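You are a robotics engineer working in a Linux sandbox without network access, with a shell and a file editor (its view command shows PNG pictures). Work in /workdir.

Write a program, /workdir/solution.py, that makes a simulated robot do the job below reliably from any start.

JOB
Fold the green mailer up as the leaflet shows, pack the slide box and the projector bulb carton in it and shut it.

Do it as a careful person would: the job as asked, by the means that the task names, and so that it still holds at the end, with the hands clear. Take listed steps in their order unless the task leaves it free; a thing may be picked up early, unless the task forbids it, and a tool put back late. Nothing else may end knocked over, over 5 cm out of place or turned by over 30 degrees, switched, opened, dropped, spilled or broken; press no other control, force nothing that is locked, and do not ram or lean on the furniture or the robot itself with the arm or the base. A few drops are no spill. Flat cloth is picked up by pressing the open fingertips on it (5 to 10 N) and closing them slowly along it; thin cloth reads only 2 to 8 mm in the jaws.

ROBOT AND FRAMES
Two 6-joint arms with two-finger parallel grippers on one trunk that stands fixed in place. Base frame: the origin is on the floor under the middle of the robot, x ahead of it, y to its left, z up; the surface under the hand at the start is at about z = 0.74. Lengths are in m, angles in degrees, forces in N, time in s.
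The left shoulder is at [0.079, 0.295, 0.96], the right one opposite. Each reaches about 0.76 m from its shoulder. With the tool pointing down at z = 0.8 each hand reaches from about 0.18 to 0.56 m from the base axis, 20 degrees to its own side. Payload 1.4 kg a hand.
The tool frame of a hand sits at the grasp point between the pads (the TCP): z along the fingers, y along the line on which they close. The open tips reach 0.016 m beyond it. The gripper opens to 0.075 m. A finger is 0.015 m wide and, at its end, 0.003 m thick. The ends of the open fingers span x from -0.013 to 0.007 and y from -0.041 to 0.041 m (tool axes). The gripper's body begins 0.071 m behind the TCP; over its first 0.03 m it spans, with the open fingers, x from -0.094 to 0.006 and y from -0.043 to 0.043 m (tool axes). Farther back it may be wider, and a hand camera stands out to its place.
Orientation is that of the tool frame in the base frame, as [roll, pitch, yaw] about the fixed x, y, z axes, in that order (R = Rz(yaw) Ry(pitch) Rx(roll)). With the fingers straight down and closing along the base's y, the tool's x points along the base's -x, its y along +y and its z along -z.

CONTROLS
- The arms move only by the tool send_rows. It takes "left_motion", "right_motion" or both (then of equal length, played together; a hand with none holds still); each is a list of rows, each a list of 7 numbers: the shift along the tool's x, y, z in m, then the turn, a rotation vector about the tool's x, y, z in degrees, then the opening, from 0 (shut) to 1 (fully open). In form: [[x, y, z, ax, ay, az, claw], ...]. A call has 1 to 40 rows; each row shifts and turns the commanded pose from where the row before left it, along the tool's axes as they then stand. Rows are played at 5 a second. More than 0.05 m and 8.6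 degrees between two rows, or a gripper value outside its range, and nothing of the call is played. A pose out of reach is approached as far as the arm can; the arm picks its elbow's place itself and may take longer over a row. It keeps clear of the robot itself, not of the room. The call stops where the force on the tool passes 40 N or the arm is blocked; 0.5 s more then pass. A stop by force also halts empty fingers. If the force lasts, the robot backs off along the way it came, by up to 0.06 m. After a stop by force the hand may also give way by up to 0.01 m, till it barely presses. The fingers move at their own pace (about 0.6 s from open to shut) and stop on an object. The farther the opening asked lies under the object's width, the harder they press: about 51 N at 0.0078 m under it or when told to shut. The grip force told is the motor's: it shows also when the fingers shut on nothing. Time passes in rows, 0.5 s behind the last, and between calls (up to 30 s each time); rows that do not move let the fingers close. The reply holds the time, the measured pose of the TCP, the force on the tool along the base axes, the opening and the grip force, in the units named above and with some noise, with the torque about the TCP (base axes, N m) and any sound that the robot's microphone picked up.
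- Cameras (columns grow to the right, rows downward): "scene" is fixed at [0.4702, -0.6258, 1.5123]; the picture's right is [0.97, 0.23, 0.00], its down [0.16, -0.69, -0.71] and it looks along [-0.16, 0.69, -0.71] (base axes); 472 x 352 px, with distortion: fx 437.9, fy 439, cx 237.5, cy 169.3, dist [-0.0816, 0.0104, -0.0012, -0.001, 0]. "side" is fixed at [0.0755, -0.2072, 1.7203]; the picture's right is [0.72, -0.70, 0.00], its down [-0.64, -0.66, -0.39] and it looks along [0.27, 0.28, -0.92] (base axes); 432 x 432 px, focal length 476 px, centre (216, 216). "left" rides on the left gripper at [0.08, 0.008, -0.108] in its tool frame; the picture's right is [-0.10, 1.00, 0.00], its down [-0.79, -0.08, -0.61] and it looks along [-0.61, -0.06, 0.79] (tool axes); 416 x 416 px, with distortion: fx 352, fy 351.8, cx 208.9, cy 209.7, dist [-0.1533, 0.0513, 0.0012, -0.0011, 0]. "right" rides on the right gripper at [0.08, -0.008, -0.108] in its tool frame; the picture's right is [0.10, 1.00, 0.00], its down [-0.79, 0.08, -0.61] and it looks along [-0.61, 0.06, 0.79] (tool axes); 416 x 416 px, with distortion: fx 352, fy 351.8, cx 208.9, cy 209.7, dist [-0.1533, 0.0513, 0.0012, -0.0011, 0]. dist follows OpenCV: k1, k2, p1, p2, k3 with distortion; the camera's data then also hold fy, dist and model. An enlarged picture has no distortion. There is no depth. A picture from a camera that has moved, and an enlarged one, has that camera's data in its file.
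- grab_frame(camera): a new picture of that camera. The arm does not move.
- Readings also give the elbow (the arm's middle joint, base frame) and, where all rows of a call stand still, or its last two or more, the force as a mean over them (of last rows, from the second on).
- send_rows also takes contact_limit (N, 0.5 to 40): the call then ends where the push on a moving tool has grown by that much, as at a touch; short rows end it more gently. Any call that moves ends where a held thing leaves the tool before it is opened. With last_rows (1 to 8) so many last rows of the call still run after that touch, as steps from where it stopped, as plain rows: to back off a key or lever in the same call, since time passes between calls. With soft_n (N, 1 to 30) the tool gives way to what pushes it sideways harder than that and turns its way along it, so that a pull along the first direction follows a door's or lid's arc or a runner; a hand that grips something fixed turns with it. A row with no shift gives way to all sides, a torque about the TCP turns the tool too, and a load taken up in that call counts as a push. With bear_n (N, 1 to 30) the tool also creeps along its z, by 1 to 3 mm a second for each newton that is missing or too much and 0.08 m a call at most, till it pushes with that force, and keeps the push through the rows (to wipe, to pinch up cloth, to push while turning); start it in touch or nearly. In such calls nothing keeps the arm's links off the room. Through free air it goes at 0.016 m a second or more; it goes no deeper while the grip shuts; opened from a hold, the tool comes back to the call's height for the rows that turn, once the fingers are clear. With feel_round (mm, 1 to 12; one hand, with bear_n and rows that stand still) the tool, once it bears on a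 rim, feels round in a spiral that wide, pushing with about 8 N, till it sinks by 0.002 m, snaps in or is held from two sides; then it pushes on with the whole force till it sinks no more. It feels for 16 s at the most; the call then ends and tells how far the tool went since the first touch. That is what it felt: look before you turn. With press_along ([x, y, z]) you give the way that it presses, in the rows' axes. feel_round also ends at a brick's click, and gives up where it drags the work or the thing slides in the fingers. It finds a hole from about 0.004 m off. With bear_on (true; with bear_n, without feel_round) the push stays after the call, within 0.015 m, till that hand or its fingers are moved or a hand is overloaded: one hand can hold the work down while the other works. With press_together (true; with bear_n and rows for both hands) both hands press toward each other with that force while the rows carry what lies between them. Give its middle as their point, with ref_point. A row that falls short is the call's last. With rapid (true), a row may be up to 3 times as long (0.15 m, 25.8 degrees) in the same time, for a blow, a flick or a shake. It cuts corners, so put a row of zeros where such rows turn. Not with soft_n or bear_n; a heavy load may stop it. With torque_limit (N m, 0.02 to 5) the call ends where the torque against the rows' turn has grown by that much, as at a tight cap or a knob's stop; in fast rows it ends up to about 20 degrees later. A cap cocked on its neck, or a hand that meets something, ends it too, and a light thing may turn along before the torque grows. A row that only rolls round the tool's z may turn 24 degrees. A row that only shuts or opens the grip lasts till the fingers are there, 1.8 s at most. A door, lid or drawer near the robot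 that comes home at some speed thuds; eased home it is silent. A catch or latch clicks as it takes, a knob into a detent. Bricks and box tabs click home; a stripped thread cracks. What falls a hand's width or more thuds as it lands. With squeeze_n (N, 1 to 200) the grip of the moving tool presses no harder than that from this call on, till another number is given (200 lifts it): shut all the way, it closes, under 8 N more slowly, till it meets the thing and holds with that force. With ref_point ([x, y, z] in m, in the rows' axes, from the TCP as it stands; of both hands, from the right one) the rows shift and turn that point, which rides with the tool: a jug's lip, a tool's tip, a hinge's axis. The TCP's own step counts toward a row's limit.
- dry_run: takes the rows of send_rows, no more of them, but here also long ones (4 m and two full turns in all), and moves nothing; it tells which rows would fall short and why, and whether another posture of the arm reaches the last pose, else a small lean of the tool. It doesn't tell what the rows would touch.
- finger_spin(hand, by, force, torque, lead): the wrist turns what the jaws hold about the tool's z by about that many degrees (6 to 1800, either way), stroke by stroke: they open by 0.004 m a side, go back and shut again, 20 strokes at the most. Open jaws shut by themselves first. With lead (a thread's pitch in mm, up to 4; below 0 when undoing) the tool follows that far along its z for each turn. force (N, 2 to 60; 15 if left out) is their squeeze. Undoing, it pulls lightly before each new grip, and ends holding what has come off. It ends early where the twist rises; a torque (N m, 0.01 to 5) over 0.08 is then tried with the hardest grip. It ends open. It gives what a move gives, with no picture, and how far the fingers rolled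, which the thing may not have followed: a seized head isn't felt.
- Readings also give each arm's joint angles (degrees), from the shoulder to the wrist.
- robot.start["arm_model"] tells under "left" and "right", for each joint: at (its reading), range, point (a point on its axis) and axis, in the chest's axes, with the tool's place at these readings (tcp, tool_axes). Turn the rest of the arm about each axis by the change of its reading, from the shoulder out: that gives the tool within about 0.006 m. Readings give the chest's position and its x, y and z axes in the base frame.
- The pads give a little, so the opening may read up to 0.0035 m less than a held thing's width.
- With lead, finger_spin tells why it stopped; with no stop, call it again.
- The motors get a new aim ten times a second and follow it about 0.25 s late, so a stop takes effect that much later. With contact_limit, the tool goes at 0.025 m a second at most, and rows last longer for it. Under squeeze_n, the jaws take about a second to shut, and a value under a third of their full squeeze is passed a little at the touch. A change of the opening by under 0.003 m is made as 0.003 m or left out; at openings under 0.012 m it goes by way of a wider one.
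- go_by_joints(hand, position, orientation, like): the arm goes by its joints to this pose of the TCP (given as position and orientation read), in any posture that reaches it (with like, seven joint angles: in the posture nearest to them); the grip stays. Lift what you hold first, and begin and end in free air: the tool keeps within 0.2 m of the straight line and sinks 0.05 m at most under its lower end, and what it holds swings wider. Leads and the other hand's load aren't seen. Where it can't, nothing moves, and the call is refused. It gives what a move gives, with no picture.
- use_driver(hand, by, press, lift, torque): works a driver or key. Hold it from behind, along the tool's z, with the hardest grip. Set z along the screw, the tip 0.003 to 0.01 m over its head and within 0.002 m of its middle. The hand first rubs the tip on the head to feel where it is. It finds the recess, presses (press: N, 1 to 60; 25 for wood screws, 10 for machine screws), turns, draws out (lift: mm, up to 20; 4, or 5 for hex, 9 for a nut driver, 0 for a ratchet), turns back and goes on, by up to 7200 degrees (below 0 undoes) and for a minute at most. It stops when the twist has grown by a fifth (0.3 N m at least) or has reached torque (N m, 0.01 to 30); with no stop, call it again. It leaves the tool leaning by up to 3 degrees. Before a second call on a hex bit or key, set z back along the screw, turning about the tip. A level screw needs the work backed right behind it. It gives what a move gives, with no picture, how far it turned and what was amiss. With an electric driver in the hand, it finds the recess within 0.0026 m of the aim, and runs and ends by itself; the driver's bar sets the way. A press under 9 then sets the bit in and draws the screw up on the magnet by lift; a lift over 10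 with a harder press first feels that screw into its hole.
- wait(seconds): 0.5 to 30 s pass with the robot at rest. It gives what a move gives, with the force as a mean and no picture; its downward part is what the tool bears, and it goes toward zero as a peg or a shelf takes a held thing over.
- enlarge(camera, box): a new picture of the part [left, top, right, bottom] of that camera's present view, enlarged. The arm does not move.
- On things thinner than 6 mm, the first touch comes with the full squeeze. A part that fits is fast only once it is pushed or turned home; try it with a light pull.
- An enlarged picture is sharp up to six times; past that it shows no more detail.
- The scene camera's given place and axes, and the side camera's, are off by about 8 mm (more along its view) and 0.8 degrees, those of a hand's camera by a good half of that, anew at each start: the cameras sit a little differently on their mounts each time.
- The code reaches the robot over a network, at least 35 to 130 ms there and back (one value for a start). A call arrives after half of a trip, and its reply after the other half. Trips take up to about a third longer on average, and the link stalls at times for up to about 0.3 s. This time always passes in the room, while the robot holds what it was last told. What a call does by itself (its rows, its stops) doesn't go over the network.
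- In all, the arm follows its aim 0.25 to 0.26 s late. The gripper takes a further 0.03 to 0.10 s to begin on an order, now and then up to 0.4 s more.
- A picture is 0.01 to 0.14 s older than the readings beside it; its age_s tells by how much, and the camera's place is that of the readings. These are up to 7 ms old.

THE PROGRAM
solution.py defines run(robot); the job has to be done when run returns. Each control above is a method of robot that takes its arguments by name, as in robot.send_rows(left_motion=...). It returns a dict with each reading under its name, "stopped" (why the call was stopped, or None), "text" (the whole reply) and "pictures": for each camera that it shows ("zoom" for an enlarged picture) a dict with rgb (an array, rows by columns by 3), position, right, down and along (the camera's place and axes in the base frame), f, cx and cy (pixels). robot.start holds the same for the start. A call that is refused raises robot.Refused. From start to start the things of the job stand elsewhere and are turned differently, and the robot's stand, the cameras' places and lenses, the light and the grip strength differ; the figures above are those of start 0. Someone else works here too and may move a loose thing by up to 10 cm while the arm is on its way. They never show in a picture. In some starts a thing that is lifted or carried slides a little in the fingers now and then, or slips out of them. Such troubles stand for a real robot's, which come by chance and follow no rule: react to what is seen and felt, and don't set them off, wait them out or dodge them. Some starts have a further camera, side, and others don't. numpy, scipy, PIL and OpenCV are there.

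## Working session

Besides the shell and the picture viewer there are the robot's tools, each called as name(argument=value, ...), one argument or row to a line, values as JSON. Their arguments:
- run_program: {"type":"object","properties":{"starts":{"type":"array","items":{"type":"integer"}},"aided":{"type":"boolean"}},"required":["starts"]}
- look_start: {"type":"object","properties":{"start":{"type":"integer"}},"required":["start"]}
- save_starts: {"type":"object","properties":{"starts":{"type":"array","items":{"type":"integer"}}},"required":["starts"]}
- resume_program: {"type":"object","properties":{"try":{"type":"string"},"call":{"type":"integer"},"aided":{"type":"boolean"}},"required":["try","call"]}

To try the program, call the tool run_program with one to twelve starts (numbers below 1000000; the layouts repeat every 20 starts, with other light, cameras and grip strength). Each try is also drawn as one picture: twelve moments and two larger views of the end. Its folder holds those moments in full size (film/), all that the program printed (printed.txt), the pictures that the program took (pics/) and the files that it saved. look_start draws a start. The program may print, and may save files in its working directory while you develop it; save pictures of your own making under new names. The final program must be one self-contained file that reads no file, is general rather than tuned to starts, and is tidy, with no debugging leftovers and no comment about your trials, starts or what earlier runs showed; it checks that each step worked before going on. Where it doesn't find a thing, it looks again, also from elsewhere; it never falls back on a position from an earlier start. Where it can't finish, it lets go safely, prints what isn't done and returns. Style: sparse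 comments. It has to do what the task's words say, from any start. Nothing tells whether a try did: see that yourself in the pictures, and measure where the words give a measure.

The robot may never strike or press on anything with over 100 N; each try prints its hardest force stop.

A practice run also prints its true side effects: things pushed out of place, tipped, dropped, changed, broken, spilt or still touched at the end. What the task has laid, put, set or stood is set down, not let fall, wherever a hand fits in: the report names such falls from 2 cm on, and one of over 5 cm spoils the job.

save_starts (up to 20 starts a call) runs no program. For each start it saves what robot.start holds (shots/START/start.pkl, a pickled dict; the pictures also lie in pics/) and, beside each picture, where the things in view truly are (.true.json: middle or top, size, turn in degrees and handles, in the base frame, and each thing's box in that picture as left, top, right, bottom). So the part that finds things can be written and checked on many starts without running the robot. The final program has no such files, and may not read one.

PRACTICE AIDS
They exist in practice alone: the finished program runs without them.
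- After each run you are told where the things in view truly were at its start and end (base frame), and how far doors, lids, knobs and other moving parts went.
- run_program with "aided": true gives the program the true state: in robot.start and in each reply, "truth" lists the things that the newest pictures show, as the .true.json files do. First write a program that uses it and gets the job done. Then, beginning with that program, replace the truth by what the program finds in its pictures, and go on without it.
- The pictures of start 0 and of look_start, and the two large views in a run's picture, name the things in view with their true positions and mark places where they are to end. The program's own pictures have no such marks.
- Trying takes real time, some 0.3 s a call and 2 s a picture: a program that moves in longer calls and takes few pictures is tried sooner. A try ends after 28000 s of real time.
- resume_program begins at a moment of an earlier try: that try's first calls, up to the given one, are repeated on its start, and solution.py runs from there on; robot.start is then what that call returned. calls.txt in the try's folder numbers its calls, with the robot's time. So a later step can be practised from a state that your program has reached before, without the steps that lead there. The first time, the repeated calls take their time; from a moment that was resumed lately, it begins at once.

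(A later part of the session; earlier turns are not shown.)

```bash
cd /workdir; for s in 34; do echo "### $s"; d=runs/135_start$s; awk '/== right_wall/{p=1} p' $d/log.txt | cut -c1-170; done; ls runs/135_start34 | head -50
```

```text
### 34
== right_wall 362 t=551
 @365 item slide 1.00 [556 438 740] [2 -0 1 1]
picked l [207 428 8] e [-2 -1 -4] g53.8 
Drawing back, as the left hand cannot reach [0.418 0.332 0.782].
STOP in row 7 (left hand): the held thing left the tool; the commanded pose i move<travel<withdraw<attempt l [205 430 21] F[-0 -0 -0] q[-20 62 57 62 90 109]
drift
drift
 @379 locate [365 0] 2   Lto=86? Lin=93? Rto=86? Rin=93?
 @380 item slide 0.10 [323 -40 743] [-200 494 3 -48]
 @383 item slide 0.16 [333 -38 743] [-205 484 3 -38]
 @387 item slide 0.14 [330 -3 743] [-177 464 3 -39]
 @389 item slide 1.00 [560 435 740] [-0 1 1 2]
 @392 item slide 1.00 [560 436 740] [1 0 1 1]
picked l [212 428 8] e [-3 -2 -3] g53.8 
Drawing back, as the left hand cannot reach [0.419 0.331 0.782].
put l [212 428 8] e [-6 -0 -3] g53.8 
 @406 locate [365 0] 2   
 @407 item slide 0.09 [324 -36 743] [-201 484 3 -22]
 @410 item slide 0.16 [334 -43 743] [-213 481 3 -39]
 @413 item slide 0.16 [330 -16 743] [-190 466 3 -39]
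 @415 item slide 1.00 [554 433 740] [-2 1 1 1]
 @418 item slide 1.00 [553 436 740] [1 -0 1 1]
picked l [205 428 8] e [-2 -3 -2] g53.8 
~15 Drawing back, as the left hand cannot reach [0.394 0.313 0.784].
put l [205 428 8] e [-6 -3 -2] g53.8 
 @432 locate [365 0] 2   
 @433 item slide 0.10 [323 -40 743] [-205 483 3 -48]
 @436 item slide 0.16 [333 -27 743] [-202 466 3 -38]
 @440 item slide 0.14 [330 1 743] [-180 450 3 -39]
 @442 item slide 1.00 [548 431 740] [-1 2 1 1]
 @445 item slide 1.00 [547 432 740] [0 2 1 -1]
picked l [199 424 8] e [-4 -3 -4] g53.8 
Drawing back, as the left hand cannot reach [0.392 0.312 0.784].
put l [199 424 8] e [-7 0 -4] g53.8 
 @459 locate [365 0] 2   
 @460 item slide 0.10 [323 -42 743] [-219 473 3 -48]
 @463 item slide 0.16 [333 -32 743] [-217 458 3 -38]
 @466 item slide 0.14 [331 -10 743] [-200 446 3 -38]
 @468 item slide 1.00 [541 429 740] [-2 1 1 0]
 @471 item slide 1.00 [540 432 740] [1 -1 1 0]
picked l [192 425 8] e [-1 -2 -2] g53.8 
 @477 lay_in [367 1] 2   Lto=86/81 Lin=93/98 Rto=86/82
put l [6 0 13] e [-7 1 -2] g53.8 
 @486 lay_in [362 0] 2   
TROUBLE the slide box does not lie in the box
calls.txt
cp_back_wall.pkl
cp_ears.pkl
cp_front_wall.pkl
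cp_left_wall.pkl
cp_raise_back.pkl
cp_right_wall.pkl
cp_square.pkl
cp_survey.pkl
film
film.png
item_062_sl.pkl
item_065_bu.pkl
item_068_bu.pkl
item_076_bu.pkl
item_365_sl.pkl
item_380_sl.pkl
item_383_sl.pkl
item_387_sl.pkl
item_389_sl.pkl
item_392_sl.pkl
item_407_sl.pkl
item_410_sl.pkl
item_413_sl.pkl
item_415_sl.pkl
item_418_sl.pkl
item_433_sl.pkl
item_436_sl.pkl
item_440_sl.pkl
item_442_sl.pkl
item_445_sl.pkl
item_460_sl.pkl
item_463_sl.pkl
item_466_sl.pkl
item_468_sl.pkl
item_471_sl.pkl
log.txt
pics
printed.txt
see_078.pkl
see_090.pkl
see_101.pkl
see_112.pkl
see_126.pkl
see_135.pkl
see_141.pkl
see_149.pkl
see_163.pkl
see_171.pkl
see_179.pkl
```

```bash
cd /workdir; cat sv.py; ls runs/135_start28/see_5*; python3 sv.py runs/135_start28/see_563.pkl
```

```text
from lib import *
# sv.py [-p] see pkl ... : the views of these looks, with the estimate drawn in
ims=[]; plain='-p' in sys.argv
for f in [a for a in sys.argv[1:] if a.endswith('pkl')]:
    A,before,doubt,frame,angle,truth,G=pickle.load(open(f,'rb'))
    for a in A:
        v=View(*a); only=[x for x in sys.argv[1:] if x in('left','right','scene','side')]
        if only and v.name not in only: continue
        im=cv2.resize(v.rgb[:,:,::-1].clip(0,255).astype(np.uint8),None,fx=2,fy=2) if plain else overlay(v,frame,angle)
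        cv2.putText(im,f[-7:-4]+v.name,(5,30),0,1,(0,255,255),2); ims.append(im)
mont(ims,'v/a.png',min(4,len(ims)) if len(ims)>4 else min(len(ims),2) if len(ims)==4 else len(ims),380 if len(ims)>4 else 500)
runs/135_start28/see_508.pkl
runs/135_start28/see_522.pkl
runs/135_start28/see_533.pkl
runs/135_start28/see_544.pkl
runs/135_start28/see_553.pkl
runs/135_start28/see_563.pkl
runs/135_start28/see_573.pkl
runs/135_start28/see_583.pkl
runs/135_start28/see_593.pkl
```

View /workdir/v/a.png

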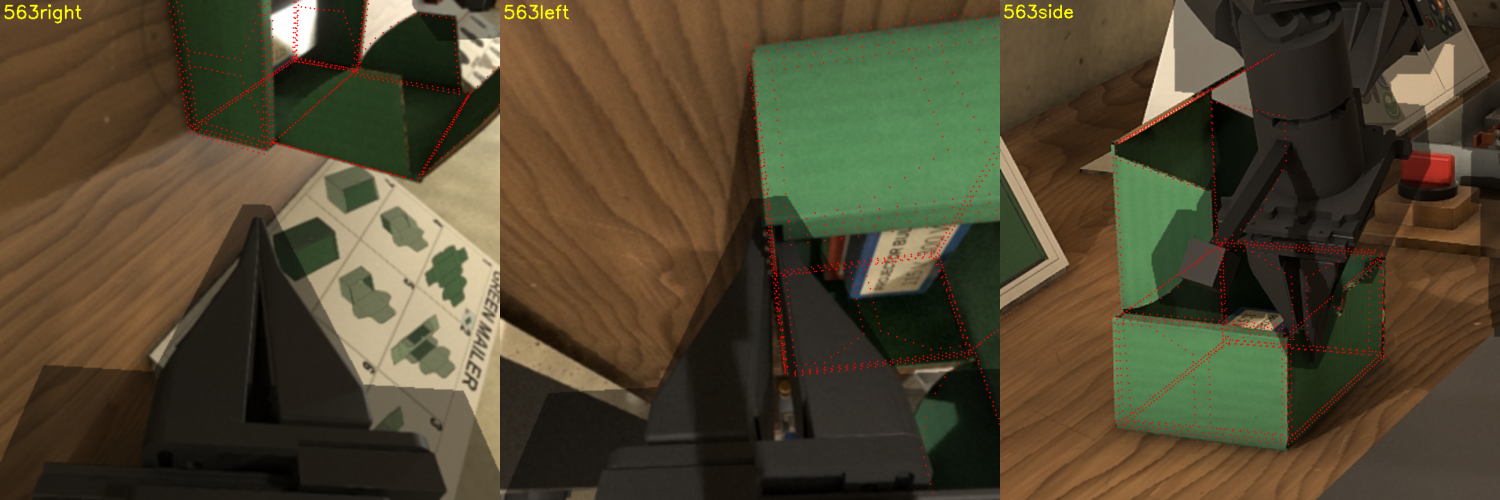

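```bash
cd /workdir; cat src/sight.py src/eyes.py
```

```text
def chart():
    """A map of the flat blank that numbers its panels, and points along their edges: panel, place, outward normal, cut or creased."""
    cells, rim = np.full((1000, 1200), 255, np.uint8), []
    for k, (*_, outline) in enumerate(PANELS.values()):
        cv2.fillPoly(cells, [np.round(16 * (2000 * outline + (300, 500))).astype(np.int32)], k, shift=4)
        outward = np.sign(cv2.contourArea(outline.astype(np.float32), True))
        for a, b in zip(outline, np.roll(outline, -1, 0)):
            n = int(np.linalg.norm(b - a) / 0.005)
            rim += [(k, *(a + (i + 0.5) / n * (b - a)), 0, *np.cross([*unit(b - a), 0], outward * Z)) for i in range(n)]
    rim = np.array(rim)
    return cells, rim[:, 0].astype(int), rim[:, 1:4], rim[:, 4:]


def panel_at(p):
    cell = np.clip(2000 * p[..., :2] + (300.5, 500.5), 0, (1199, 999)).astype(int)
    return CHART[cell[..., 1], cell[..., 0]]


def lineage(name):
    return [name] + lineage(PANELS[name][0]) if name else []


CHART, RIM_PANEL, RIM, RIM_OUT = chart()
CUT = panel_at(RIM + 0.001 * RIM_OUT) == 255
MOVES = np.array([[name in lineage(panel) for name in ["base"] * 6 + CREASES] for panel in PANELS])


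def stacked(frame, angle):
    return np.array(list(panel_poses(frame, angle).values()))


def faces(angle, step):
    """Points all over the mailer, in its own frame."""
    p = np.mgrid[-0.12:0.28:step, -0.22:0.22:step, :1].reshape(3, -1).T
    return np.vstack([at(T, p[panel_at(p) == k]) for k, T in enumerate(stacked(np.eye(4), angle))])


def box(xs, ys, zs):
    return [(x, y, z) for x in xs for y in ys for z in zs]


def arm_parts(arm):
    """Sets of points whose hulls cover an arm."""
    g = 500 * arm.opening
    T, joints = arm.true(), at(arm.stand, arm.kin.chain(arm.true_q())[1])
    hand = [box((-6, 8), (s * g, s * (g + 3)), [16]) + box((-85, 8), (s * g, s * (g + 22)), [-55]) for s in (1, -1)]
    hand += [box((-98, 8), (-g - 45, g + 45), (-55, -90)), box((-80, -10), (-35, 35), (-90, -200))]
    hand += [box((-15, 75), (-12, 12), (-118, -130)), box((70, 106), (-26, 26), (-112, -140))]
    links = np.vstack([np.linspace(a, b, 12) for a, b in zip(joints[:4], joints[1:5])])
    return [at(T, mm(*part)) for part in hand] + [p + 0.036 * np.array(box(*[(-1, 1)] * 3)) for p in links]


def camera_pose(cam):
    return pose(cam["position"], Rot.from_matrix(np.column_stack([cam["right"], cam["down"], cam["along"]])).as_matrix())


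def nudge(x):
    return pose(x[:3], Rot.from_rotvec(x[3:6], degrees=True).as_matrix())


def twists(T):
    """The motions of a shift along each axis of T and of a degree's turn about it."""
    a = T[:3, :3].T
    return np.block([[a, 0 * a], [np.radians(np.cross(T[:3, 3], a)), np.radians(a)]])


class View:
    """A picture without distortion, taken from the pose T. What the arms hide counts as unknown."""

    def __init__(self, name, cam, T, hulls):
        self.name, self.T, self.told = name, T, camera_pose(cam)
        self.f, self.c = np.array([cam["f"], cam.get("fy", cam["f"])]), np.array([cam["cx"], cam["cy"]])
        K = np.array([[self.f[0], 0, self.c[0]], [0, self.f[1], self.c[1]], [0, 0, 1]])
        self.rgb = cv2.undistort(np.float32(cam["rgb"]), K, np.array(cam.get("dist", np.zeros(5)), float))
        free = np.ones(self.rgb.shape[:2], np.uint8)
        for hull in hulls:
            if at(inv(T), hull)[:, 2].min() > 0.012:
                cv2.fillConvexPoly(free, cv2.convexHull(self.project(hull).astype(np.int32)), 0)
        self.free = np.float32(cv2.erode(free, np.ones((9, 9))))
        self.logs = cv2.split(np.log(cv2.GaussianBlur(self.rgb + 6, (0, 0), 0.7)))
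        self.light = cv2.GaussianBlur(self.rgb[..., 1] + 6, (0, 0), 4)
        self.tint = cv2.GaussianBlur(self.rgb @ np.float32([-0.59, 1, -0.41]), (0, 0), 0.7) / self.light / 0.3
        self.pale = self.free * np.clip(2 - 2.5 * np.abs(self.tint), 0, 1)
        self.green = np.float32(np.clip(3 * self.tint - 1.5, -self.free, 1))

    def paint(self, name):
        """How much each pixel has of an item's colour."""
        if name == "slide box":
            return self.free * np.clip(-self.tint - 0.4, 0, 1)
        return self.free * np.clip(2.5 * cv2.GaussianBlur(self.rgb @ np.float32([-0.85, 0, 1]), (0, 0), 0.7) / self.light - 0.1, 0, 1)

    def label(self, name, P, gain):
        """For each pair of points, one in each half of P: is the first on a pale label, and the second on the item's rim?"""
        inner, outer = np.split(self.project(P), 2, 1)
        red, green, blue = (self.read(channel, inner) - self.read(channel, outer) for channel in self.logs)
        hue = (green - red) / 0.45 if name == "slide box" else (red - blue) / 0.2
        return np.clip(gain * np.minimum(green / 0.35, hue), 0, 1) * self.read(self.pale, inner) * self.read(self.free, outer)

    def project(self, P):
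        local = at(inv(self.T), P)
        return np.where(local[..., 2:] > 0.01, local[..., :2] / np.maximum(local[..., 2:], 0.01) * self.f + self.c, -99)

    def rays(self, uv):
        return np.c_[(uv - self.c) / self.f, np.ones(len(uv))] @ self.T[:3, :3].T

    def read(self, image, uv):
        return cv2.remap(image, np.float32(uv).reshape(len(uv), -1, 2), None, cv2.INTER_LINEAR).reshape(uv.shape[:-1])

    def cast(self, poses, uv):
        """The number of the panel that each pixel would show, or -1."""
        eye = np.einsum("kij,ki->kj", poses[:, :3, :3], self.T[:3, 3] - poses[:, :3, 3])[:, None]
        rays = self.rays(uv) @ poses[:, :3, :3] + 1e-12
        depth = (np.sign(eye[..., 2]) * HALF - eye[..., 2]) / rays[..., 2]
        hit = (panel_at(eye + depth[..., None] * rays) == np.arange(len(poses))[:, None]) & (depth > 0)
        return np.where(hit.any(0), np.where(hit, depth, 9).argmin(0), -1)

    def edges(self, poses, reach):
        """Looks for the ends of the green faces, up to reach from where they should be.
        For each point: how clear its edge is, how far out it lies, how it answers a twist, and its panel."""
        R, eye = poses[RIM_PANEL, :3, :3], self.T[:3, 3]
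        P, out = np.einsum("nij,nj->ni", R, RIM) + poses[RIM_PANEL, :3, 3], np.einsum("nij,nj->ni", R, RIM_OUT)
        P += HALF * R[..., 2] * np.sign(((eye - P) * R[..., 2]).sum(1))[:, None]
        across = np.cross(P - eye, np.cross(R[..., 2], out))
        across *= (np.sign((across * out).sum(1)) / np.linalg.norm(across, axis=1))[:, None]
        uv, normal = self.project(P), across @ self.T[:3, :2]
        normal /= np.linalg.norm(normal, axis=1)[:, None] + 1e-9
        scale = ((self.project(P + 0.001 * across) - uv) * normal).sum(1) / 0.001
        k = np.flatnonzero((self.read(self.free, uv + 2 * normal) > 0.9) & (scale > 0))
        rind = CUT[k] * 2 * HALF * scale[k] * np.sign(((eye - P[k]) * out[k]).sum(1)) * np.abs((R[k, :, 2] * across[k]).sum(1))
        k = k[(self.cast(poses, uv[k] - 2 * normal[k]) == RIM_PANEL[k]) & ((self.cast(poses, uv[k] + 3 * normal[k]) < 0) | (rind > 1.5))]
        if not len(k):
            return np.zeros(0), np.zeros(0), np.zeros((0, 6)), k
        span = np.linspace(-1, 1, 31)
        steps = np.maximum(3, reach * scale[k])[:, None] * span
        half = np.maximum(1.2, steps[:, 16:17])
        inner, outer = (uv[k, None] + (steps + s * half)[..., None] * normal[k, None] for s in (-1, 1))
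        behind, beyond = self.read(self.tint, inner), self.read(self.tint, outer)
        drop = behind - beyond
        liked = drop * (behind > 0.4) * (beyond < 0.55) * self.read(self.free, outer) * (1 - 0.4 * span ** 2)
        n, best = np.arange(len(k)), liked[:, 1:-1].argmax(1) + 1
        a, b, c = (drop[n, best + i] for i in (-1, 0, 1))
        miss = (steps[n, best] + steps[:, 16] * np.clip(0.5 * (a - c) / np.minimum(a - 2 * b + c, -1e-6), -1, 1)) / scale[k]
        return np.clip(4 * liked[n, best] - 0.8, 0, 1), miss, np.c_[across[k], np.cross(P[k], across[k])], RIM_PANEL[k]

    def agreement(self, poses):
        """How well the mailer, laid out so, explains the picture: by its area and by its edges."""
        step = np.clip(0.005 * self.f[0] / np.linalg.norm(poses[0, :3, 3] - self.T[:3, 3]), 5, 9)
        uv = np.mgrid[2:self.rgb.shape[1]:step, 2:self.rgb.shape[0]:step].reshape(2, -1).T
        green = self.read(self.green, uv)
        clear, miss, _, _ = self.edges(poses, 0.004)
        return green[green != 0] @ (self.cast(poses, uv[green != 0]) >= 0) + 2 * (clear * np.exp(-(miss / 0.003) ** 2) - 0.3).sum()


def level(T, shift, yaw):
    return pose(T[:3, 3] + shift, rot(Z, yaw) @ T[:3, :3])


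def scan(evidence, points, T, reach, turn, count=10):
    """The pose near T, on the table, where the points that ride on it gather most evidence."""
    shifts = np.mgrid[-1:1:(2 * count + 1) * 1j, -1:1:(2 * count + 1) * 1j, :1].reshape(3, -1).T * reach
    yaws = np.linspace(-turn, turn, 2 * count + 1)
    scores = np.array([evidence(at(level(T, 0, yaw), points) + shifts[:, None]) for yaw in yaws])
    yaw, shift = np.unravel_index((scores - 1e-3 * np.abs(yaws)[:, None] - np.linalg.norm(shifts, axis=1)).argmax(), scores.shape)
    return level(T, shifts[shift], yaws[yaw])


def greenness(views):
    return lambda P: sum(v.read(v.green, v.project(P)).sum(1) for v in views)


def fit(views, frame, angle, spread, play, reaches=(0.012, 0.008, 0.005, 0.003, 0.002)):
    """Fits the mailer's frame and creases, each within its spread, to the edges seen. Each view may move by the play.
    Returns them with the information matrix of all these unknowns, and the share of edges found."""
    sigma = np.r_[spread, np.tile(np.repeat(play, 3), len(views))]
    x, n, cameras = np.zeros(len(sigma)), len(spread), [v.T for v in views]
    now, bent = frame, angle
    for reach in reaches:
        poses = stacked(now, bent)
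        hinges = [(at(T, PANELS[c][1]), np.radians(T[:3, :3] @ PANELS[c][2])) for c, T in zip(CREASES, poses[1:])]
        motions = np.vstack([twists(now)] + [np.r_[np.cross(p, a), a] for p, a in hinges])
        seen = [v.edges(poses, reach) for v in views]
        J = np.hstack([np.vstack([W @ motions.T * MOVES[panel] for _, _, W, panel in seen]), block_diag(*[-s[2] @ twists(v.T).T for s, v in zip(seen, views)])])
        clear, miss = (np.concatenate([s[i] for s in seen]) for i in (0, 1))
        step = np.zeros(len(x))
        for width in (0.8 * reach, 0.5 * reach, 0.3 * reach, 0.3 * reach):
            weight = clear / (1 + ((miss - J @ step) / width) ** 2) ** 2 / (0.001 + 0.1 * reach) ** 2
            information = J.T * weight @ J + np.diag(sigma ** -2.0)
            step = np.linalg.solve(information, J.T * weight @ miss - x / sigma ** 2)
        x += step
        now, bent = frame @ nudge(x), {c: angle[c] + d for c, d in zip(CREASES, x[6:])}
        for v, T, d in zip(views, cameras, x[n:].reshape(-1, 6)):
            v.T = T @ nudge(d)
    return now, bent, information, ((clear > 0.5) & (np.abs(miss) < 0.0015)).sum() / (len(clear) + 10)


def ring(name, grow):
    """Points round an item's label."""
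    corners = rectangle(pose(Z * SIZE[name][2]), -LABEL[name] / 2 - grow, LABEL[name] / 2 + grow)
    return np.vstack([np.linspace(a, b, n + 2)[1:-1] for a, b, n in zip(corners, np.roll(corners, -1, 0), (8, 4, 8, 4))])


def match_label(views, name, near):
    """The pose where the item's label shows best, and how clearly it shows in the best view, from 0 to 1."""
    if not views:
        return 0, near
    points = np.vstack([ring(name, -0.0025), ring(name, 0.0025)])

    def evidence(P):
        return sum(v.label(name, P, 0.5).sum(1) for v in views)

    T = scan(evidence, points, scan(evidence, points, near, 0.045, 90, 15), 0.005, 8, 7)
    P = at(T, points)[None]
    return max(v.label(name, P, 1).sum() / max(v.read(v.free, v.project(P)).sum() / 2, 18) for v in views), T


def candidates(views, name):
    """Poses on the table where the item's colour shows, the likeliest first."""
    top = np.mgrid[0.15:0.8:0.005, -0.6:0.6:0.005, :1].transpose(1, 2, 3, 0)[:, :, 0] + Z * (TABLE + SIZE[name][2])
    amount, seen = np.zeros((2, *top.shape[:2]), np.float32)
    for v in views:
        amount += v.read(v.paint(name), v.project(top))
        seen += v.read(v.free, v.project(top))
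    amount = cv2.GaussianBlur(amount / (seen + 1), (0, 0), 6)
    peaks = sorted(np.argwhere((amount == cv2.dilate(amount, np.ones((9, 9)))) & (amount > 0.015)), key=lambda k: -amount[tuple(k)])
    matches = [match_label(views, name, pose([*top[tuple(k)][:2], TABLE])) for k in peaks[:8]]
    return [T for score, T in sorted(matches, key=lambda m: -m[0]) if score > 0.06]


def track(views, frame, angle, doubt, loose):
    """Follows the mailer from its last frame and angles. The creases in doubt are searched over their ranges, the loose ones may
    have given a little. Returns the frame, the angles and the share of edges found."""
    cameras, angle = [v.T for v in views], dict(angle)
    spread = np.r_[0.01, 0.01, 0.001, 1, 1, 4, [12 if c in doubt else 4 if c in loose else 1e-6 for c in CREASES]]
    for reaches in ((0.016, 0.012, 0.008, 0.005), (0.008, 0.005, 0.003, 0.002)):
        for c, (low, high) in doubt.items():
            options = np.arange(low, high + 1, 4.0)
            angle[c] = max(options, key=lambda a: sum(v.agreement(stacked(frame, {**angle, c: a})) for v in views) - 0.05 * abs(a - angle[c]))
        for v, T in zip(views, cameras):
            v.T = T
        frame, angle, _, share = fit(views, frame, angle, spread, (0.001, 0.12), reaches)
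    return frame, {**angle, **{c: np.clip(angle[c], *span) for c, span in doubt.items()}}, share




RIGID = np.full(6 + len(CREASES), 1e-6)


class Eyes:
    """The cameras, and where they truly are."""

    def __init__(self, robot, arms):
        self.robot, self.arms, self.lens = robot, arms, robot.start["pictures"]
        self.fixed = [name for name in self.lens if name not in SIDES]
        self.slip = {name: np.eye(4) for name in self.lens}
        self.mount = {s: inv(arms[s].read) @ camera_pose(self.lens[s]) for s in SIDES}

    def place(self, name, told, q):
        if name in SIDES:
            a = self.arms[name]
            told = a.stand @ a.kin.chain(q + a.offset)[0] @ self.mount[name]
        return told @ self.slip[name]

    def view(self, name, cam):
        told = camera_pose(cam)
        q = self.arms[name].bent(self.arms[name].kin.solve(told @ inv(self.mount[name]))[0]) if name in SIDES else None
        view = View(name, cam, self.place(name, told, q), [part for s in SIDES for part in arm_parts(self.arms[s])])
        view.q = q
        return view

    def grab(self, name):
        return self.view(name, self.arms.listen(self.robot.grab_frame(camera=name))["pictures"][name])

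    def sees(self, name, points):
        """The share of these points that a picture would show."""
        T = self.arms[name].read @ self.mount[name] if name in SIDES else camera_pose(self.lens[name])
        view = self.view(name, dict(self.lens[name], position=T[:3, 3], right=T[:3, 0], down=T[:3, 1], along=T[:3, 2]))
        return view.read(view.free, view.project(points[None])).mean()

    def look(self, points, least=0.2, margin=12):
        """Pictures of these points from all cameras that show enough of them."""
        return [self.grab(name) if name in SIDES else self.zoom(name, points, margin) for name in self.lens if self.sees(name, points) > least]

    def zoom(self, name, points, margin=12):
        """A picture from a fixed camera, enlarged round these points."""
        whole = self.view(name, self.lens[name])
        uv, size = whole.project(points), whole.free.shape[::-1]
        low, high = np.clip(uv.min(0) - margin, 0, size), np.clip(uv.max(0) + margin, 0, size)
        if (high - low).min() < 24:
            return self.grab(name)
        reply = self.robot.enlarge(camera=name, box=[int(x) for x in (*low, *high)])
        return self.view(name, self.arms.listen(reply)["pictures"]["zoom"])

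    def align(self, view, frame, reach):
        """Moves a view till it shows the flat blank at that frame. Tells whether it is found."""
        flat = dict.fromkeys(CREASES, 0.0)
        view.T = frame @ inv(scan(greenness([view]), faces(flat, 0.016), frame, reach, 200 * reach, 8)) @ view.T
        fit([view], frame, flat, RIGID, (0.02, 3), (0.03, 0.02, 0.012))
        *_, information, share = fit([view], frame, flat, RIGID, (0.02, 3))
        view.blur, view.frame = np.linalg.inv(information[-6:, -6:]), frame
        return share > 0.55

    def calibrate(self, views, frame):
        """Finds the joints' offsets, the cameras' slips and the blank's frame that agree best with these aligned views.
        Returns the frame and each view's misfit, in standard deviations."""
        camera = np.array([0.006, 0.006, 0.012, 0.6, 0.6, 0.6])
        sigma = np.r_[0.1, 0.1, 20, np.tile([2.5] * 6 + [0.003, 0.003, 0.003, 0.5, 1, 0.1], 2), np.ravel([camera * (0.6 if n in SIDES else 1) for n in self.lens])]

        def adopt(x):
            for a, (offset, stand) in zip(map(self.arms.__getitem__, SIDES), x[3:27].reshape(2, 2, 6)):
                a.offset, a.stand = offset, pose(a.kin.point[0]) @ nudge(stand) @ pose(-a.kin.point[0])
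            self.slip = dict(zip(self.lens, map(nudge, x[27:].reshape(-1, 6))))
            return level(frame, [x[0], x[1], 0], x[2])

        def weight(v):
            blur = v.blur + np.diag(np.repeat((2e-4, 0.03), 3) ** 2)
            if v.name in SIDES:
                J = np.array([misfit(*(self.place(v.name, None, v.q + d) for d in (0, step))) for step in np.diag(np.repeat((0.08, 0.12), 3))])
                blur += J.T @ J
            return np.linalg.inv(np.linalg.cholesky(blur))

        def residuals(x):
            F = adopt(x * sigma)
            return np.r_[np.ravel([w @ misfit(F @ inv(v.frame) @ v.T, self.place(v.name, v.told, v.q)) for v, w in zip(views, weights)]), x]

        weights = [weight(v) for v in views]
        x = least_squares(residuals, np.zeros(len(sigma)), method="lm", ftol=1e-3).x
        best = least_squares(residuals, x, loss="soft_l1", f_scale=2, ftol=1e-3)
        return adopt(best.x * sigma), np.sqrt((best.fun[:6 * len(views)].reshape(-1, 6) ** 2).mean(1))
```

```bash
cd /workdir; python3 sv.py -p runs/135_start28/see_563.pkl right; cp v/a.png v/b.png; ls runs/135_start28/film; python3 sv.py runs/135_start49/see_474.pkl runs/135_start49/see_504.pkl
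```

```text
00_0s.png
01_33s.png
02_67s.png
03_106s.png
04_151s.png
05_217s.png
06_280s.png
07_387s.png
08_542s.png
09_667s.png
10_781s.png
11_894s.png
```

View /workdir/v/b.png

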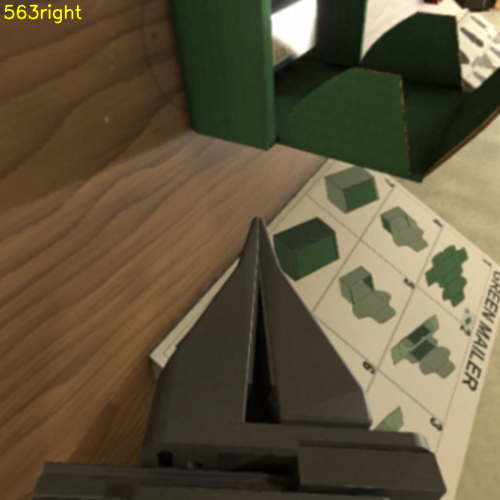

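View /workdir/v/a.png

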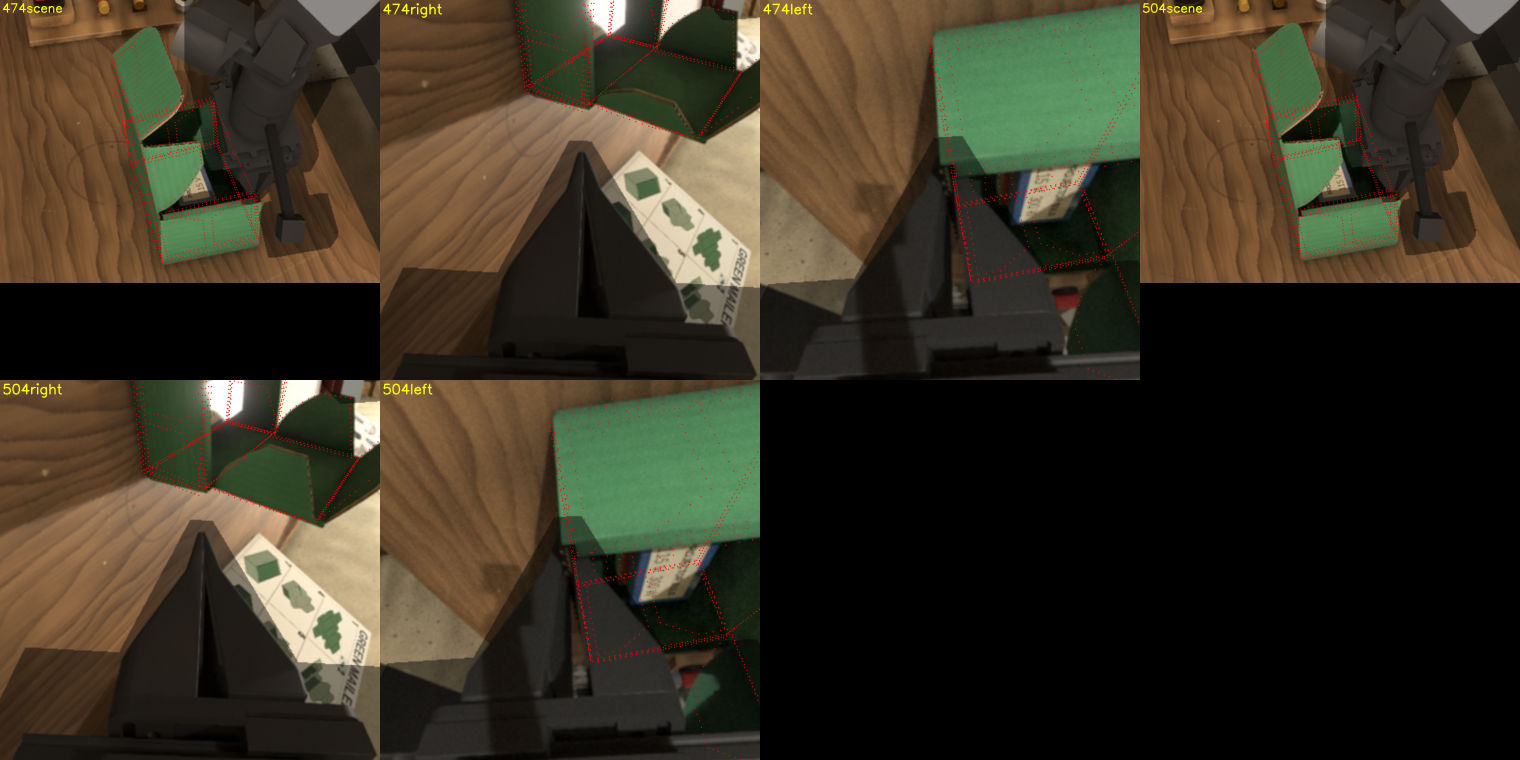

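View /workdir/runs/135_start28/film.png

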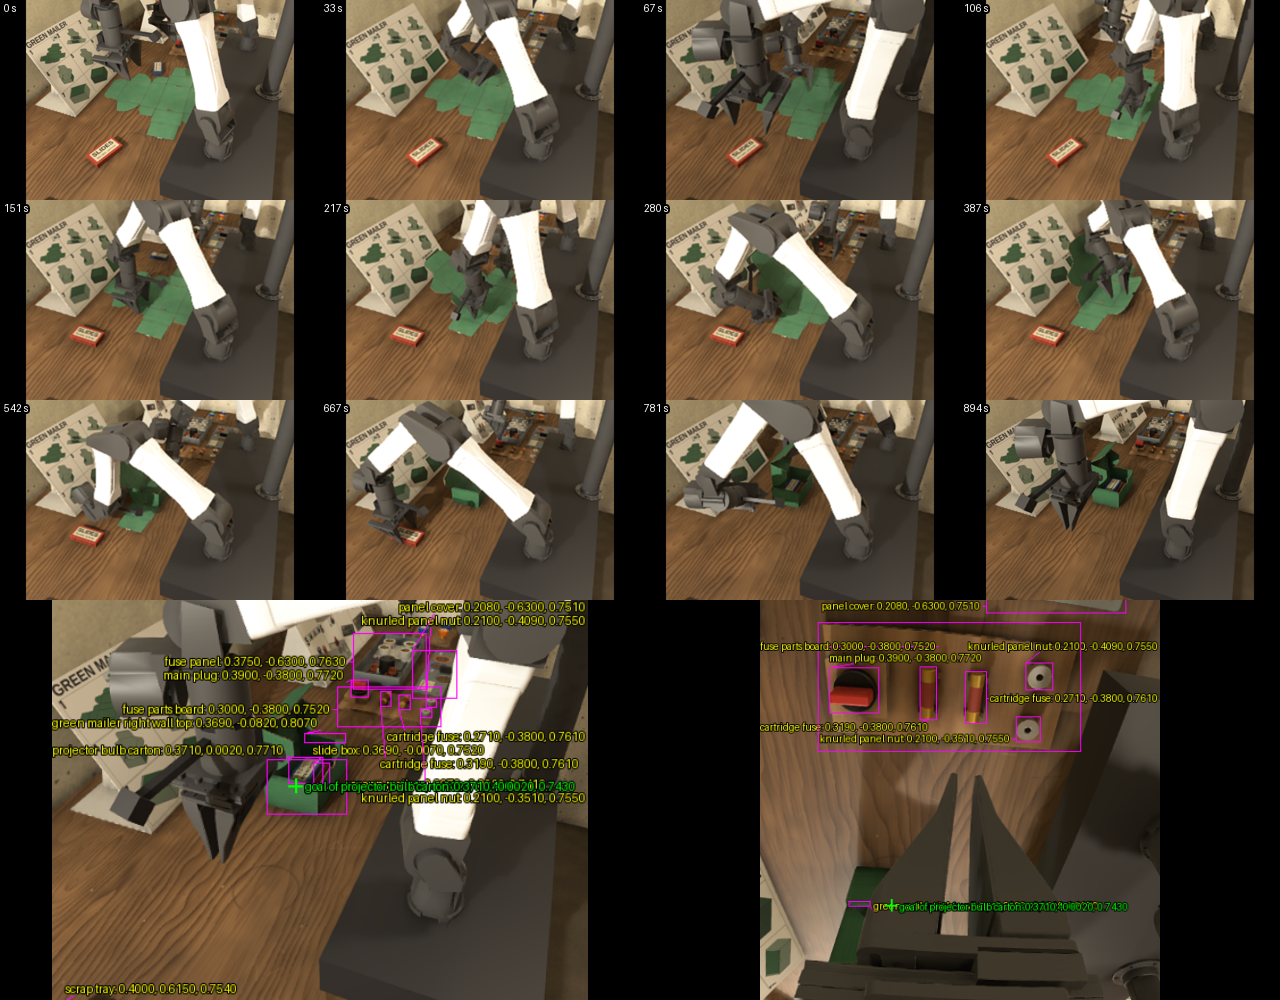

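```bash
cd /workdir; for d in runs/13[125]_start*; do echo "${d##*/} $(grep -a 'overfold' $d/log.txt | grep -ao '[RL]wi=[-0-9/?]*\|tu=[-0-9/?]*\|li=[-0-9/?]*' | tr '\n' ' ') | $(grep -a '^over 134 r\|^over 175 r' $d/log.txt | head -2 | grep -ao 'e \[[^]]*\]' | tr '\n' ' ')"; done; cat src/arms.py | sed -n 1,200p
```

```text
131_start1 tu=59 Lwi=98 Rwi=97?  | e [5 -1 2] e [7 -3 3] 
131_start11 tu=60 Lwi=98 Rwi=98?  | e [5 -3 2] e [7 -5 4] 
131_start15 tu=59 Lwi=98 Rwi=60 Rwi=96?  | e [-5 -4 -9] e [-9 -1 -9] 
131_start16  | 
131_start19 tu=43 tu=49 Lwi=99 Rwi=98?  | e [6 -0 2] e [8 -2 5] 
131_start4 tu=60 Lwi=95/98 Rwi=98?  | e [5 -1 1] e [6 -2 5] 
131_start6 tu=60 Lwi=97 Rwi=97?  | e [4 1 3] e [5 -1 3] 
131_start9 tu=58 Lwi=98 Rwi=59 Rwi=97?  | e [-6 1 -6] e [-8 4 -4] 
132_start10 tu=60 Lwi=98 Rwi=98?  | e [5 -0 6] e [6 -1 6] 
132_start16 tu=56 Lwi=100 Rwi=97?  | e [3 1 3] e [5 -1 7] 
132_start20 tu=60 Lwi=99 Rwi=98?  | e [5 1 7] e [6 -1 9] 
132_start22 tu=60 Lwi=97 Rwi=99?  | e [5 -2 2] e [6 -4 3] 
132_start23 tu=61 Lwi=99 Rwi=62? Rwi=97?  | e [-6 -1 -7] e [-10 2 -7] 
132_start25 tu=59 Lwi=98 Rwi=63 Rwi=97?  | e [-7 1 -6] e [-9 3 -6] 
132_start27 tu=60 Lwi=98 Rwi=98?  | e [6 2 3] e [7 -1 5] 
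132_start28  | 
132_start32 tu=60 Lwi=98 Rwi=97?  | e [4 -0 1] e [6 -3 4] 
132_start37 tu=60 Lwi=98 Rwi=94?  | e [4 1 3] e [6 -1 6] 
135_start20 tu=59 Lwi=98 Rwi=99?  | e [4 -1 5] e [5 -3 5] 
135_start26 tu=60 Lwi=98 Rwi=97?  | e [5 1 3] e [5 -1 4] 
135_start28 tu=60 Lwi=98 Rwi=32? Rwi=31? Rwi=31? Rwi=31? Rwi=31?  | e [6 1 5] e [7 -1 5] 
135_start34  | 
135_start37 tu=59 Lwi=94/98 Rwi=89?  | e [4 -1 5] e [6 -4 7] 
135_start39 tu=59 Lwi=96 Rwi=62/65 Rwi=92?  | e [-2 -1 -9] e [-6 2 -10] 
135_start41 tu=60 Lwi=97 Rwi=100?  | e [7 1 2] e [7 -1 4] 
135_start49 tu=60 Lwi=98 li=-0/-7 Rwi=32/52 Rwi=32/69 Rwi=32/72 Rwi=32? Rwi=32/78  | e [-3 0 -7] e [-4 3 -0] 
135_start53 tu=60 Lwi=98 Rwi=97?  | e [5 0 4] e [6 -2 6] 
135_start58 tu=59 Lwi=100 Rwi=96?  | e [5 -0 3] e [6 -2 5] 


STIFF = np.array([80.0, 80, 80, 10, 10, 10])
FLEX = np.array([0, 0.01, 0.16, 0.33, 0, 0])
SLACK = np.array([0.13, 0.36, 0.16, 0.2, 0.23, 0.17])
FULL = 0.075
TIP = mm(0, 0, 16)


class Trouble(Exception):
    pass


class Arm:
    """One arm: turns true poses into commands, and readings into true poses."""

    def __init__(self, side, start):
        self.side = side
        self.kin = Kin(start["arm_model"][side], np.array(start["chest position"]))
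        self.offset, self.stand = np.zeros(6), np.eye(4)
        self.update(start)
        self.gap, self.cmd, self.adrift = self.opening, self.read, False
        self.taken = None  # where the item in the hand came from
        self.resync()
        self.trail = [self.aim]

    def resync(self):
        self.push, self.way = np.zeros((2, 6))
        self.aim = self.true()
        self.aim_q = self.solve(self.aim)[0]

    def update(self, reply):
        s = self.side
        self.read = pose(reply[s + "_position"], Rot.from_euler("xyz", reply[s + "_orientation"], degrees=True).as_matrix())
        self.q = self.kin.solve(self.read)[0]
        self.force = np.array(reply.get(s + "_mean force", reply[s + "_contact_force"]))
        self.opening = reply[s + "_finger_gap"]

    def torques(self, q, push):
        """Joint torques from the arm's weight, and from a push: a force and a torque at the TCP."""
        F, p, a = self.kin.chain(q)
        centres = np.array([p[0], (p[1] + p[2]) / 2, (p[2] + p[3]) / 2, p[4], p[5], at(F, [-0.04, 0, -0.08])])
        weights = 9.81 * np.array([0, 1.2, 1.0, 0.5, 0.4, 0.7])
        moment = np.cumsum((weights[:, None] * centres)[::-1], 0)[::-1] - np.cumsum(weights[::-1])[::-1, None] * p
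        return (a * np.cross(moment, -Z)).sum(1), np.cross(a, F[:3, 3] - p) @ push[:3] + a @ push[3:]

    def bent(self, q):
        return q + FLEX * np.subtract(*self.torques(q, self.push))

    def true_q(self):
        return self.bent(self.q) + self.offset

    def true(self):
        return self.stand @ self.kin.chain(self.true_q())[0]

    def solve(self, T):
        return self.kin.solve(inv(self.stand) @ T)

    def raised(self, T, height):
        """T lifted to that height, or as near it as the arm reaches: a list of one pose or none."""
        lifts = np.arange(height - T[2, 3], 0, -0.02)
        return [P for P in (pose(Z * lift) @ T for lift in lifts) if self.solve(P)[1] > 4][:1]

    def long_roll(self, T):
        """The wrist's roll on the way to T, where it is so long that the shortest turn might go the wrong way round."""
        roll = (self.solve(T)[0] - self.aim_q)[5] * (self.kin.axis[5] @ self.kin.tool[:3, 2])
        return roll if abs(roll) > 130 else 0.0

    def order(self, T, gap, push, tip):
        """The command that takes the tool to the true pose T, where it pushes with that force. At the end of its reach it leans about its tip."""
        for leaned in range(16):
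            q, spare = self.solve(T)
            way = np.clip(self.way + (q - self.aim_q) / 0.08, -1, 1)
            weight, load = self.torques(q, push)
            motors = q - self.offset - FLEX * (weight - load) + np.degrees(load / STIFF) + SLACK * way
            motors[5] += np.clip(np.clip(motors[5], self.kin.lo[5] + 2, self.kin.hi[5] - 2) - motors[5], -6, 6)
            cmd = self.kin.chain(motors)[0]
            if spare > -3 and self.kin.solve(cmd)[1] > 1.5:
                break
            T = about(at(T, tip), np.cross(T[:3, 2], (at(T, -10 * TIP) - self.kin.point[0]) * [1, 1, 0]), 1) @ T
        else:
            raise Trouble(f"the {self.side} hand cannot reach {T[:3, 3].round(3)}")
        log_lean(leaned)
        self.trail = self.trail + [T] if push.any() else [T]
        self.aim, self.aim_q, self.way, self.gap, self.push = T, q, way, gap, push
        return cmd, gap

    def relative(self, orders):
        rows = []
        for cmd, gap in orders:
            D, self.cmd = inv(self.cmd) @ cmd, cmd
            rows.append([*map(float, D[:3, 3]), *map(float, turn_of(D[:3, :3])), float(np.clip(gap / FULL, 0, 1))])
        return rows


class Goal:
    """A tool pose, an opening and a push; what is None stays. The tool's point tip goes there in a line, and bears the push."""

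    def __init__(self, T=None, gap=None, push=None, tip=TIP, twist=0.0):
        self.T, self.gap, self.push, self.tip, self.twist = T, gap, push, tip, twist


class Arms:
    def __init__(self, robot):
        self.robot, self.now, self.clicks = robot, robot.start, 0
        self.arm = {s: Arm(s, robot.start) for s in SIDES}

    def __getitem__(self, side):
        return self.arm[side]

    def listen(self, reply):
        self.clicks += "click" in reply["text"]
        return reply

    def take(self, reply):
        self.now = self.listen(reply)
        for a in self.arm.values():
            a.update(reply)

    def wait(self, seconds):
        self.take(self.robot.wait(seconds=seconds))

    def go(self, paths, step=0.03, turn=7.5, rest=0, **options):
        """Moves the hands through their lists of goals, in step with each other."""
        paths = {s: p if isinstance(p, list) else [p] for s, p in paths.items()}
        plans = {s: copy(self[s]) for s in paths}
        rows = {s: [] for s in paths}
        for k in range(max(map(len, paths.values()))):
            legs, n = {}, 1
            for s, path in paths.items():
                a, g = plans[s], path[k] if k < len(path) else Goal()
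                T = a.aim if g.T is None else g.T
                A, B, roll = a.aim @ pose(g.tip), T @ pose(g.tip), a.long_roll(T)
                push = a.push if g.push is None else np.r_[g.push, np.cross(B[:3, :3] @ g.tip, g.push) + g.twist * Z]
                legs[s] = (A, B, roll, g.tip, np.r_[a.gap, a.push], np.r_[a.gap if g.gap is None else g.gap, push])
                n = max(n, np.linalg.norm(B[:3, 3] - A[:3, 3]) / step, np.linalg.norm(push - a.push) / 5,
                        50 * np.linalg.norm(turn_of(A[:3, :3].T @ blend(A, B, 0.02, roll)[:3, :3])) / turn)
            for f in np.linspace(0, 1, int(np.ceil(n - 1e-6)) + 1)[1:]:
                for s, (A, B, roll, tip, old, new) in legs.items():
                    mix = old + f * (new - old)
                    rows[s].append(plans[s].order(blend(A, B, f, roll) @ pose(-tip), mix[0], mix[1:], tip))
        for s in paths:
            vars(self[s]).update(vars(plans[s]))
        self.play({s: r + r[-1:] * rest for s, r in rows.items()}, **options)
        for a in map(self.arm.get, paths):
            if a.adrift and not a.push.any() and at(a.aim, TIP)[2] > 0.785:
                self.wait(0.5)
                log('drift')
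                a.cmd, a.adrift = a.kin.chain(a.q + SLACK * a.way)[0], False

    def play(self, orders, **options):
        """Sends the commands. A call that ends because a row falls a little short, because card slips from the fingers or at a single jolt, goes on."""
        jolts = 0
        while all(orders.values()):
            passed = {s: [self[s].cmd] + [cmd for cmd, _ in o] for s, o in orders.items()}
            rows = {s + "_motion": self[s].relative(o[:40]) for s, o in orders.items()}
            long = any(np.linalg.norm(r[:3]) > 0.049 or np.linalg.norm(r[3:6]) > 8.5 for rs in rows.values() for r in rs)
            self.take(self.robot.send_rows(**rows, **options, **({"rapid": True} if long else {})))
            stopped, done, fatal = self.now["stopped"], 40, False
            shorts = re.findall(r"(left|right) hand out of reach.*?row (\d+).*?short by ([\d.]+) m and ([\d.]+)", self.now["text"])
            if stopped:
                log_stop(stopped, orders)
                row, slipped = re.search(r"row (\d+)", stopped), "held thing" in stopped
                done, jolts = int(row[1]) if row else 40, jolts + (0.4 if slipped else 1)
                if slipped:
                    fatal = any(self[s].taken is not None for s in orders)
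                    for s in orders:
                        self[s].taken = None
                else:
                    fatal = any(np.linalg.norm(self[s].push[:3]) > 19 for s in orders)
                    done = np.argmin(sum(np.linalg.norm([T[:3, 3] - self[s].read[:3, 3] for T in passed[s][:done]], axis=1) for s in orders))
                fatal |= jolts > 1
                orders = self.resumed({s: o[min(done, len(o) - 1):] for s, o in orders.items()})
            else:
                if shorts:
                    log(f'SHORT {shorts} ' + re.search(r"out of reach(.{0,70})", self.now["text"])[1])
                    done, fatal = int(shorts[0][1]), any(float(m) > 0.02 or float(deg) > 12 for *_, m, deg in shorts)
                    for s in orders:
                        self[s].cmd = passed[s][done]
                for s, _, m, deg in shorts:
                    step = np.linalg.norm(misfit(*passed[s][done - 1:done + 1]).reshape(2, 3), axis=1) @ (500, 1)
                    back = min(1, (500 * float(m) + float(deg)) / (step + 1e-6))
                    self[s].cmd, self[s].adrift = blend(self[s].cmd, passed[s][done - 1], back), True
                orders = {s: o[done:] for s, o in orders.items()}
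            if fatal:
                for s in orders:
                    self[s].resync()
                raise Trouble(f"a move ended early ({stopped or 'out of reach'})")

    def resumed(self, left_over):
        """A stop tells both hands to stay where they are. These orders ease them back into what they were doing."""
        orders, count = {}, max(map(len, left_over.values()))
        for s, a in self.arm.items():
            rest = left_over.get(s, [(a.cmd, a.gap)] * count)
            orders[s] = [(blend(a.read, rest[0][0], f), rest[0][1]) for f in (0.35, 0.7)] + rest
            a.cmd, a.adrift = a.read, True
        return orders
```

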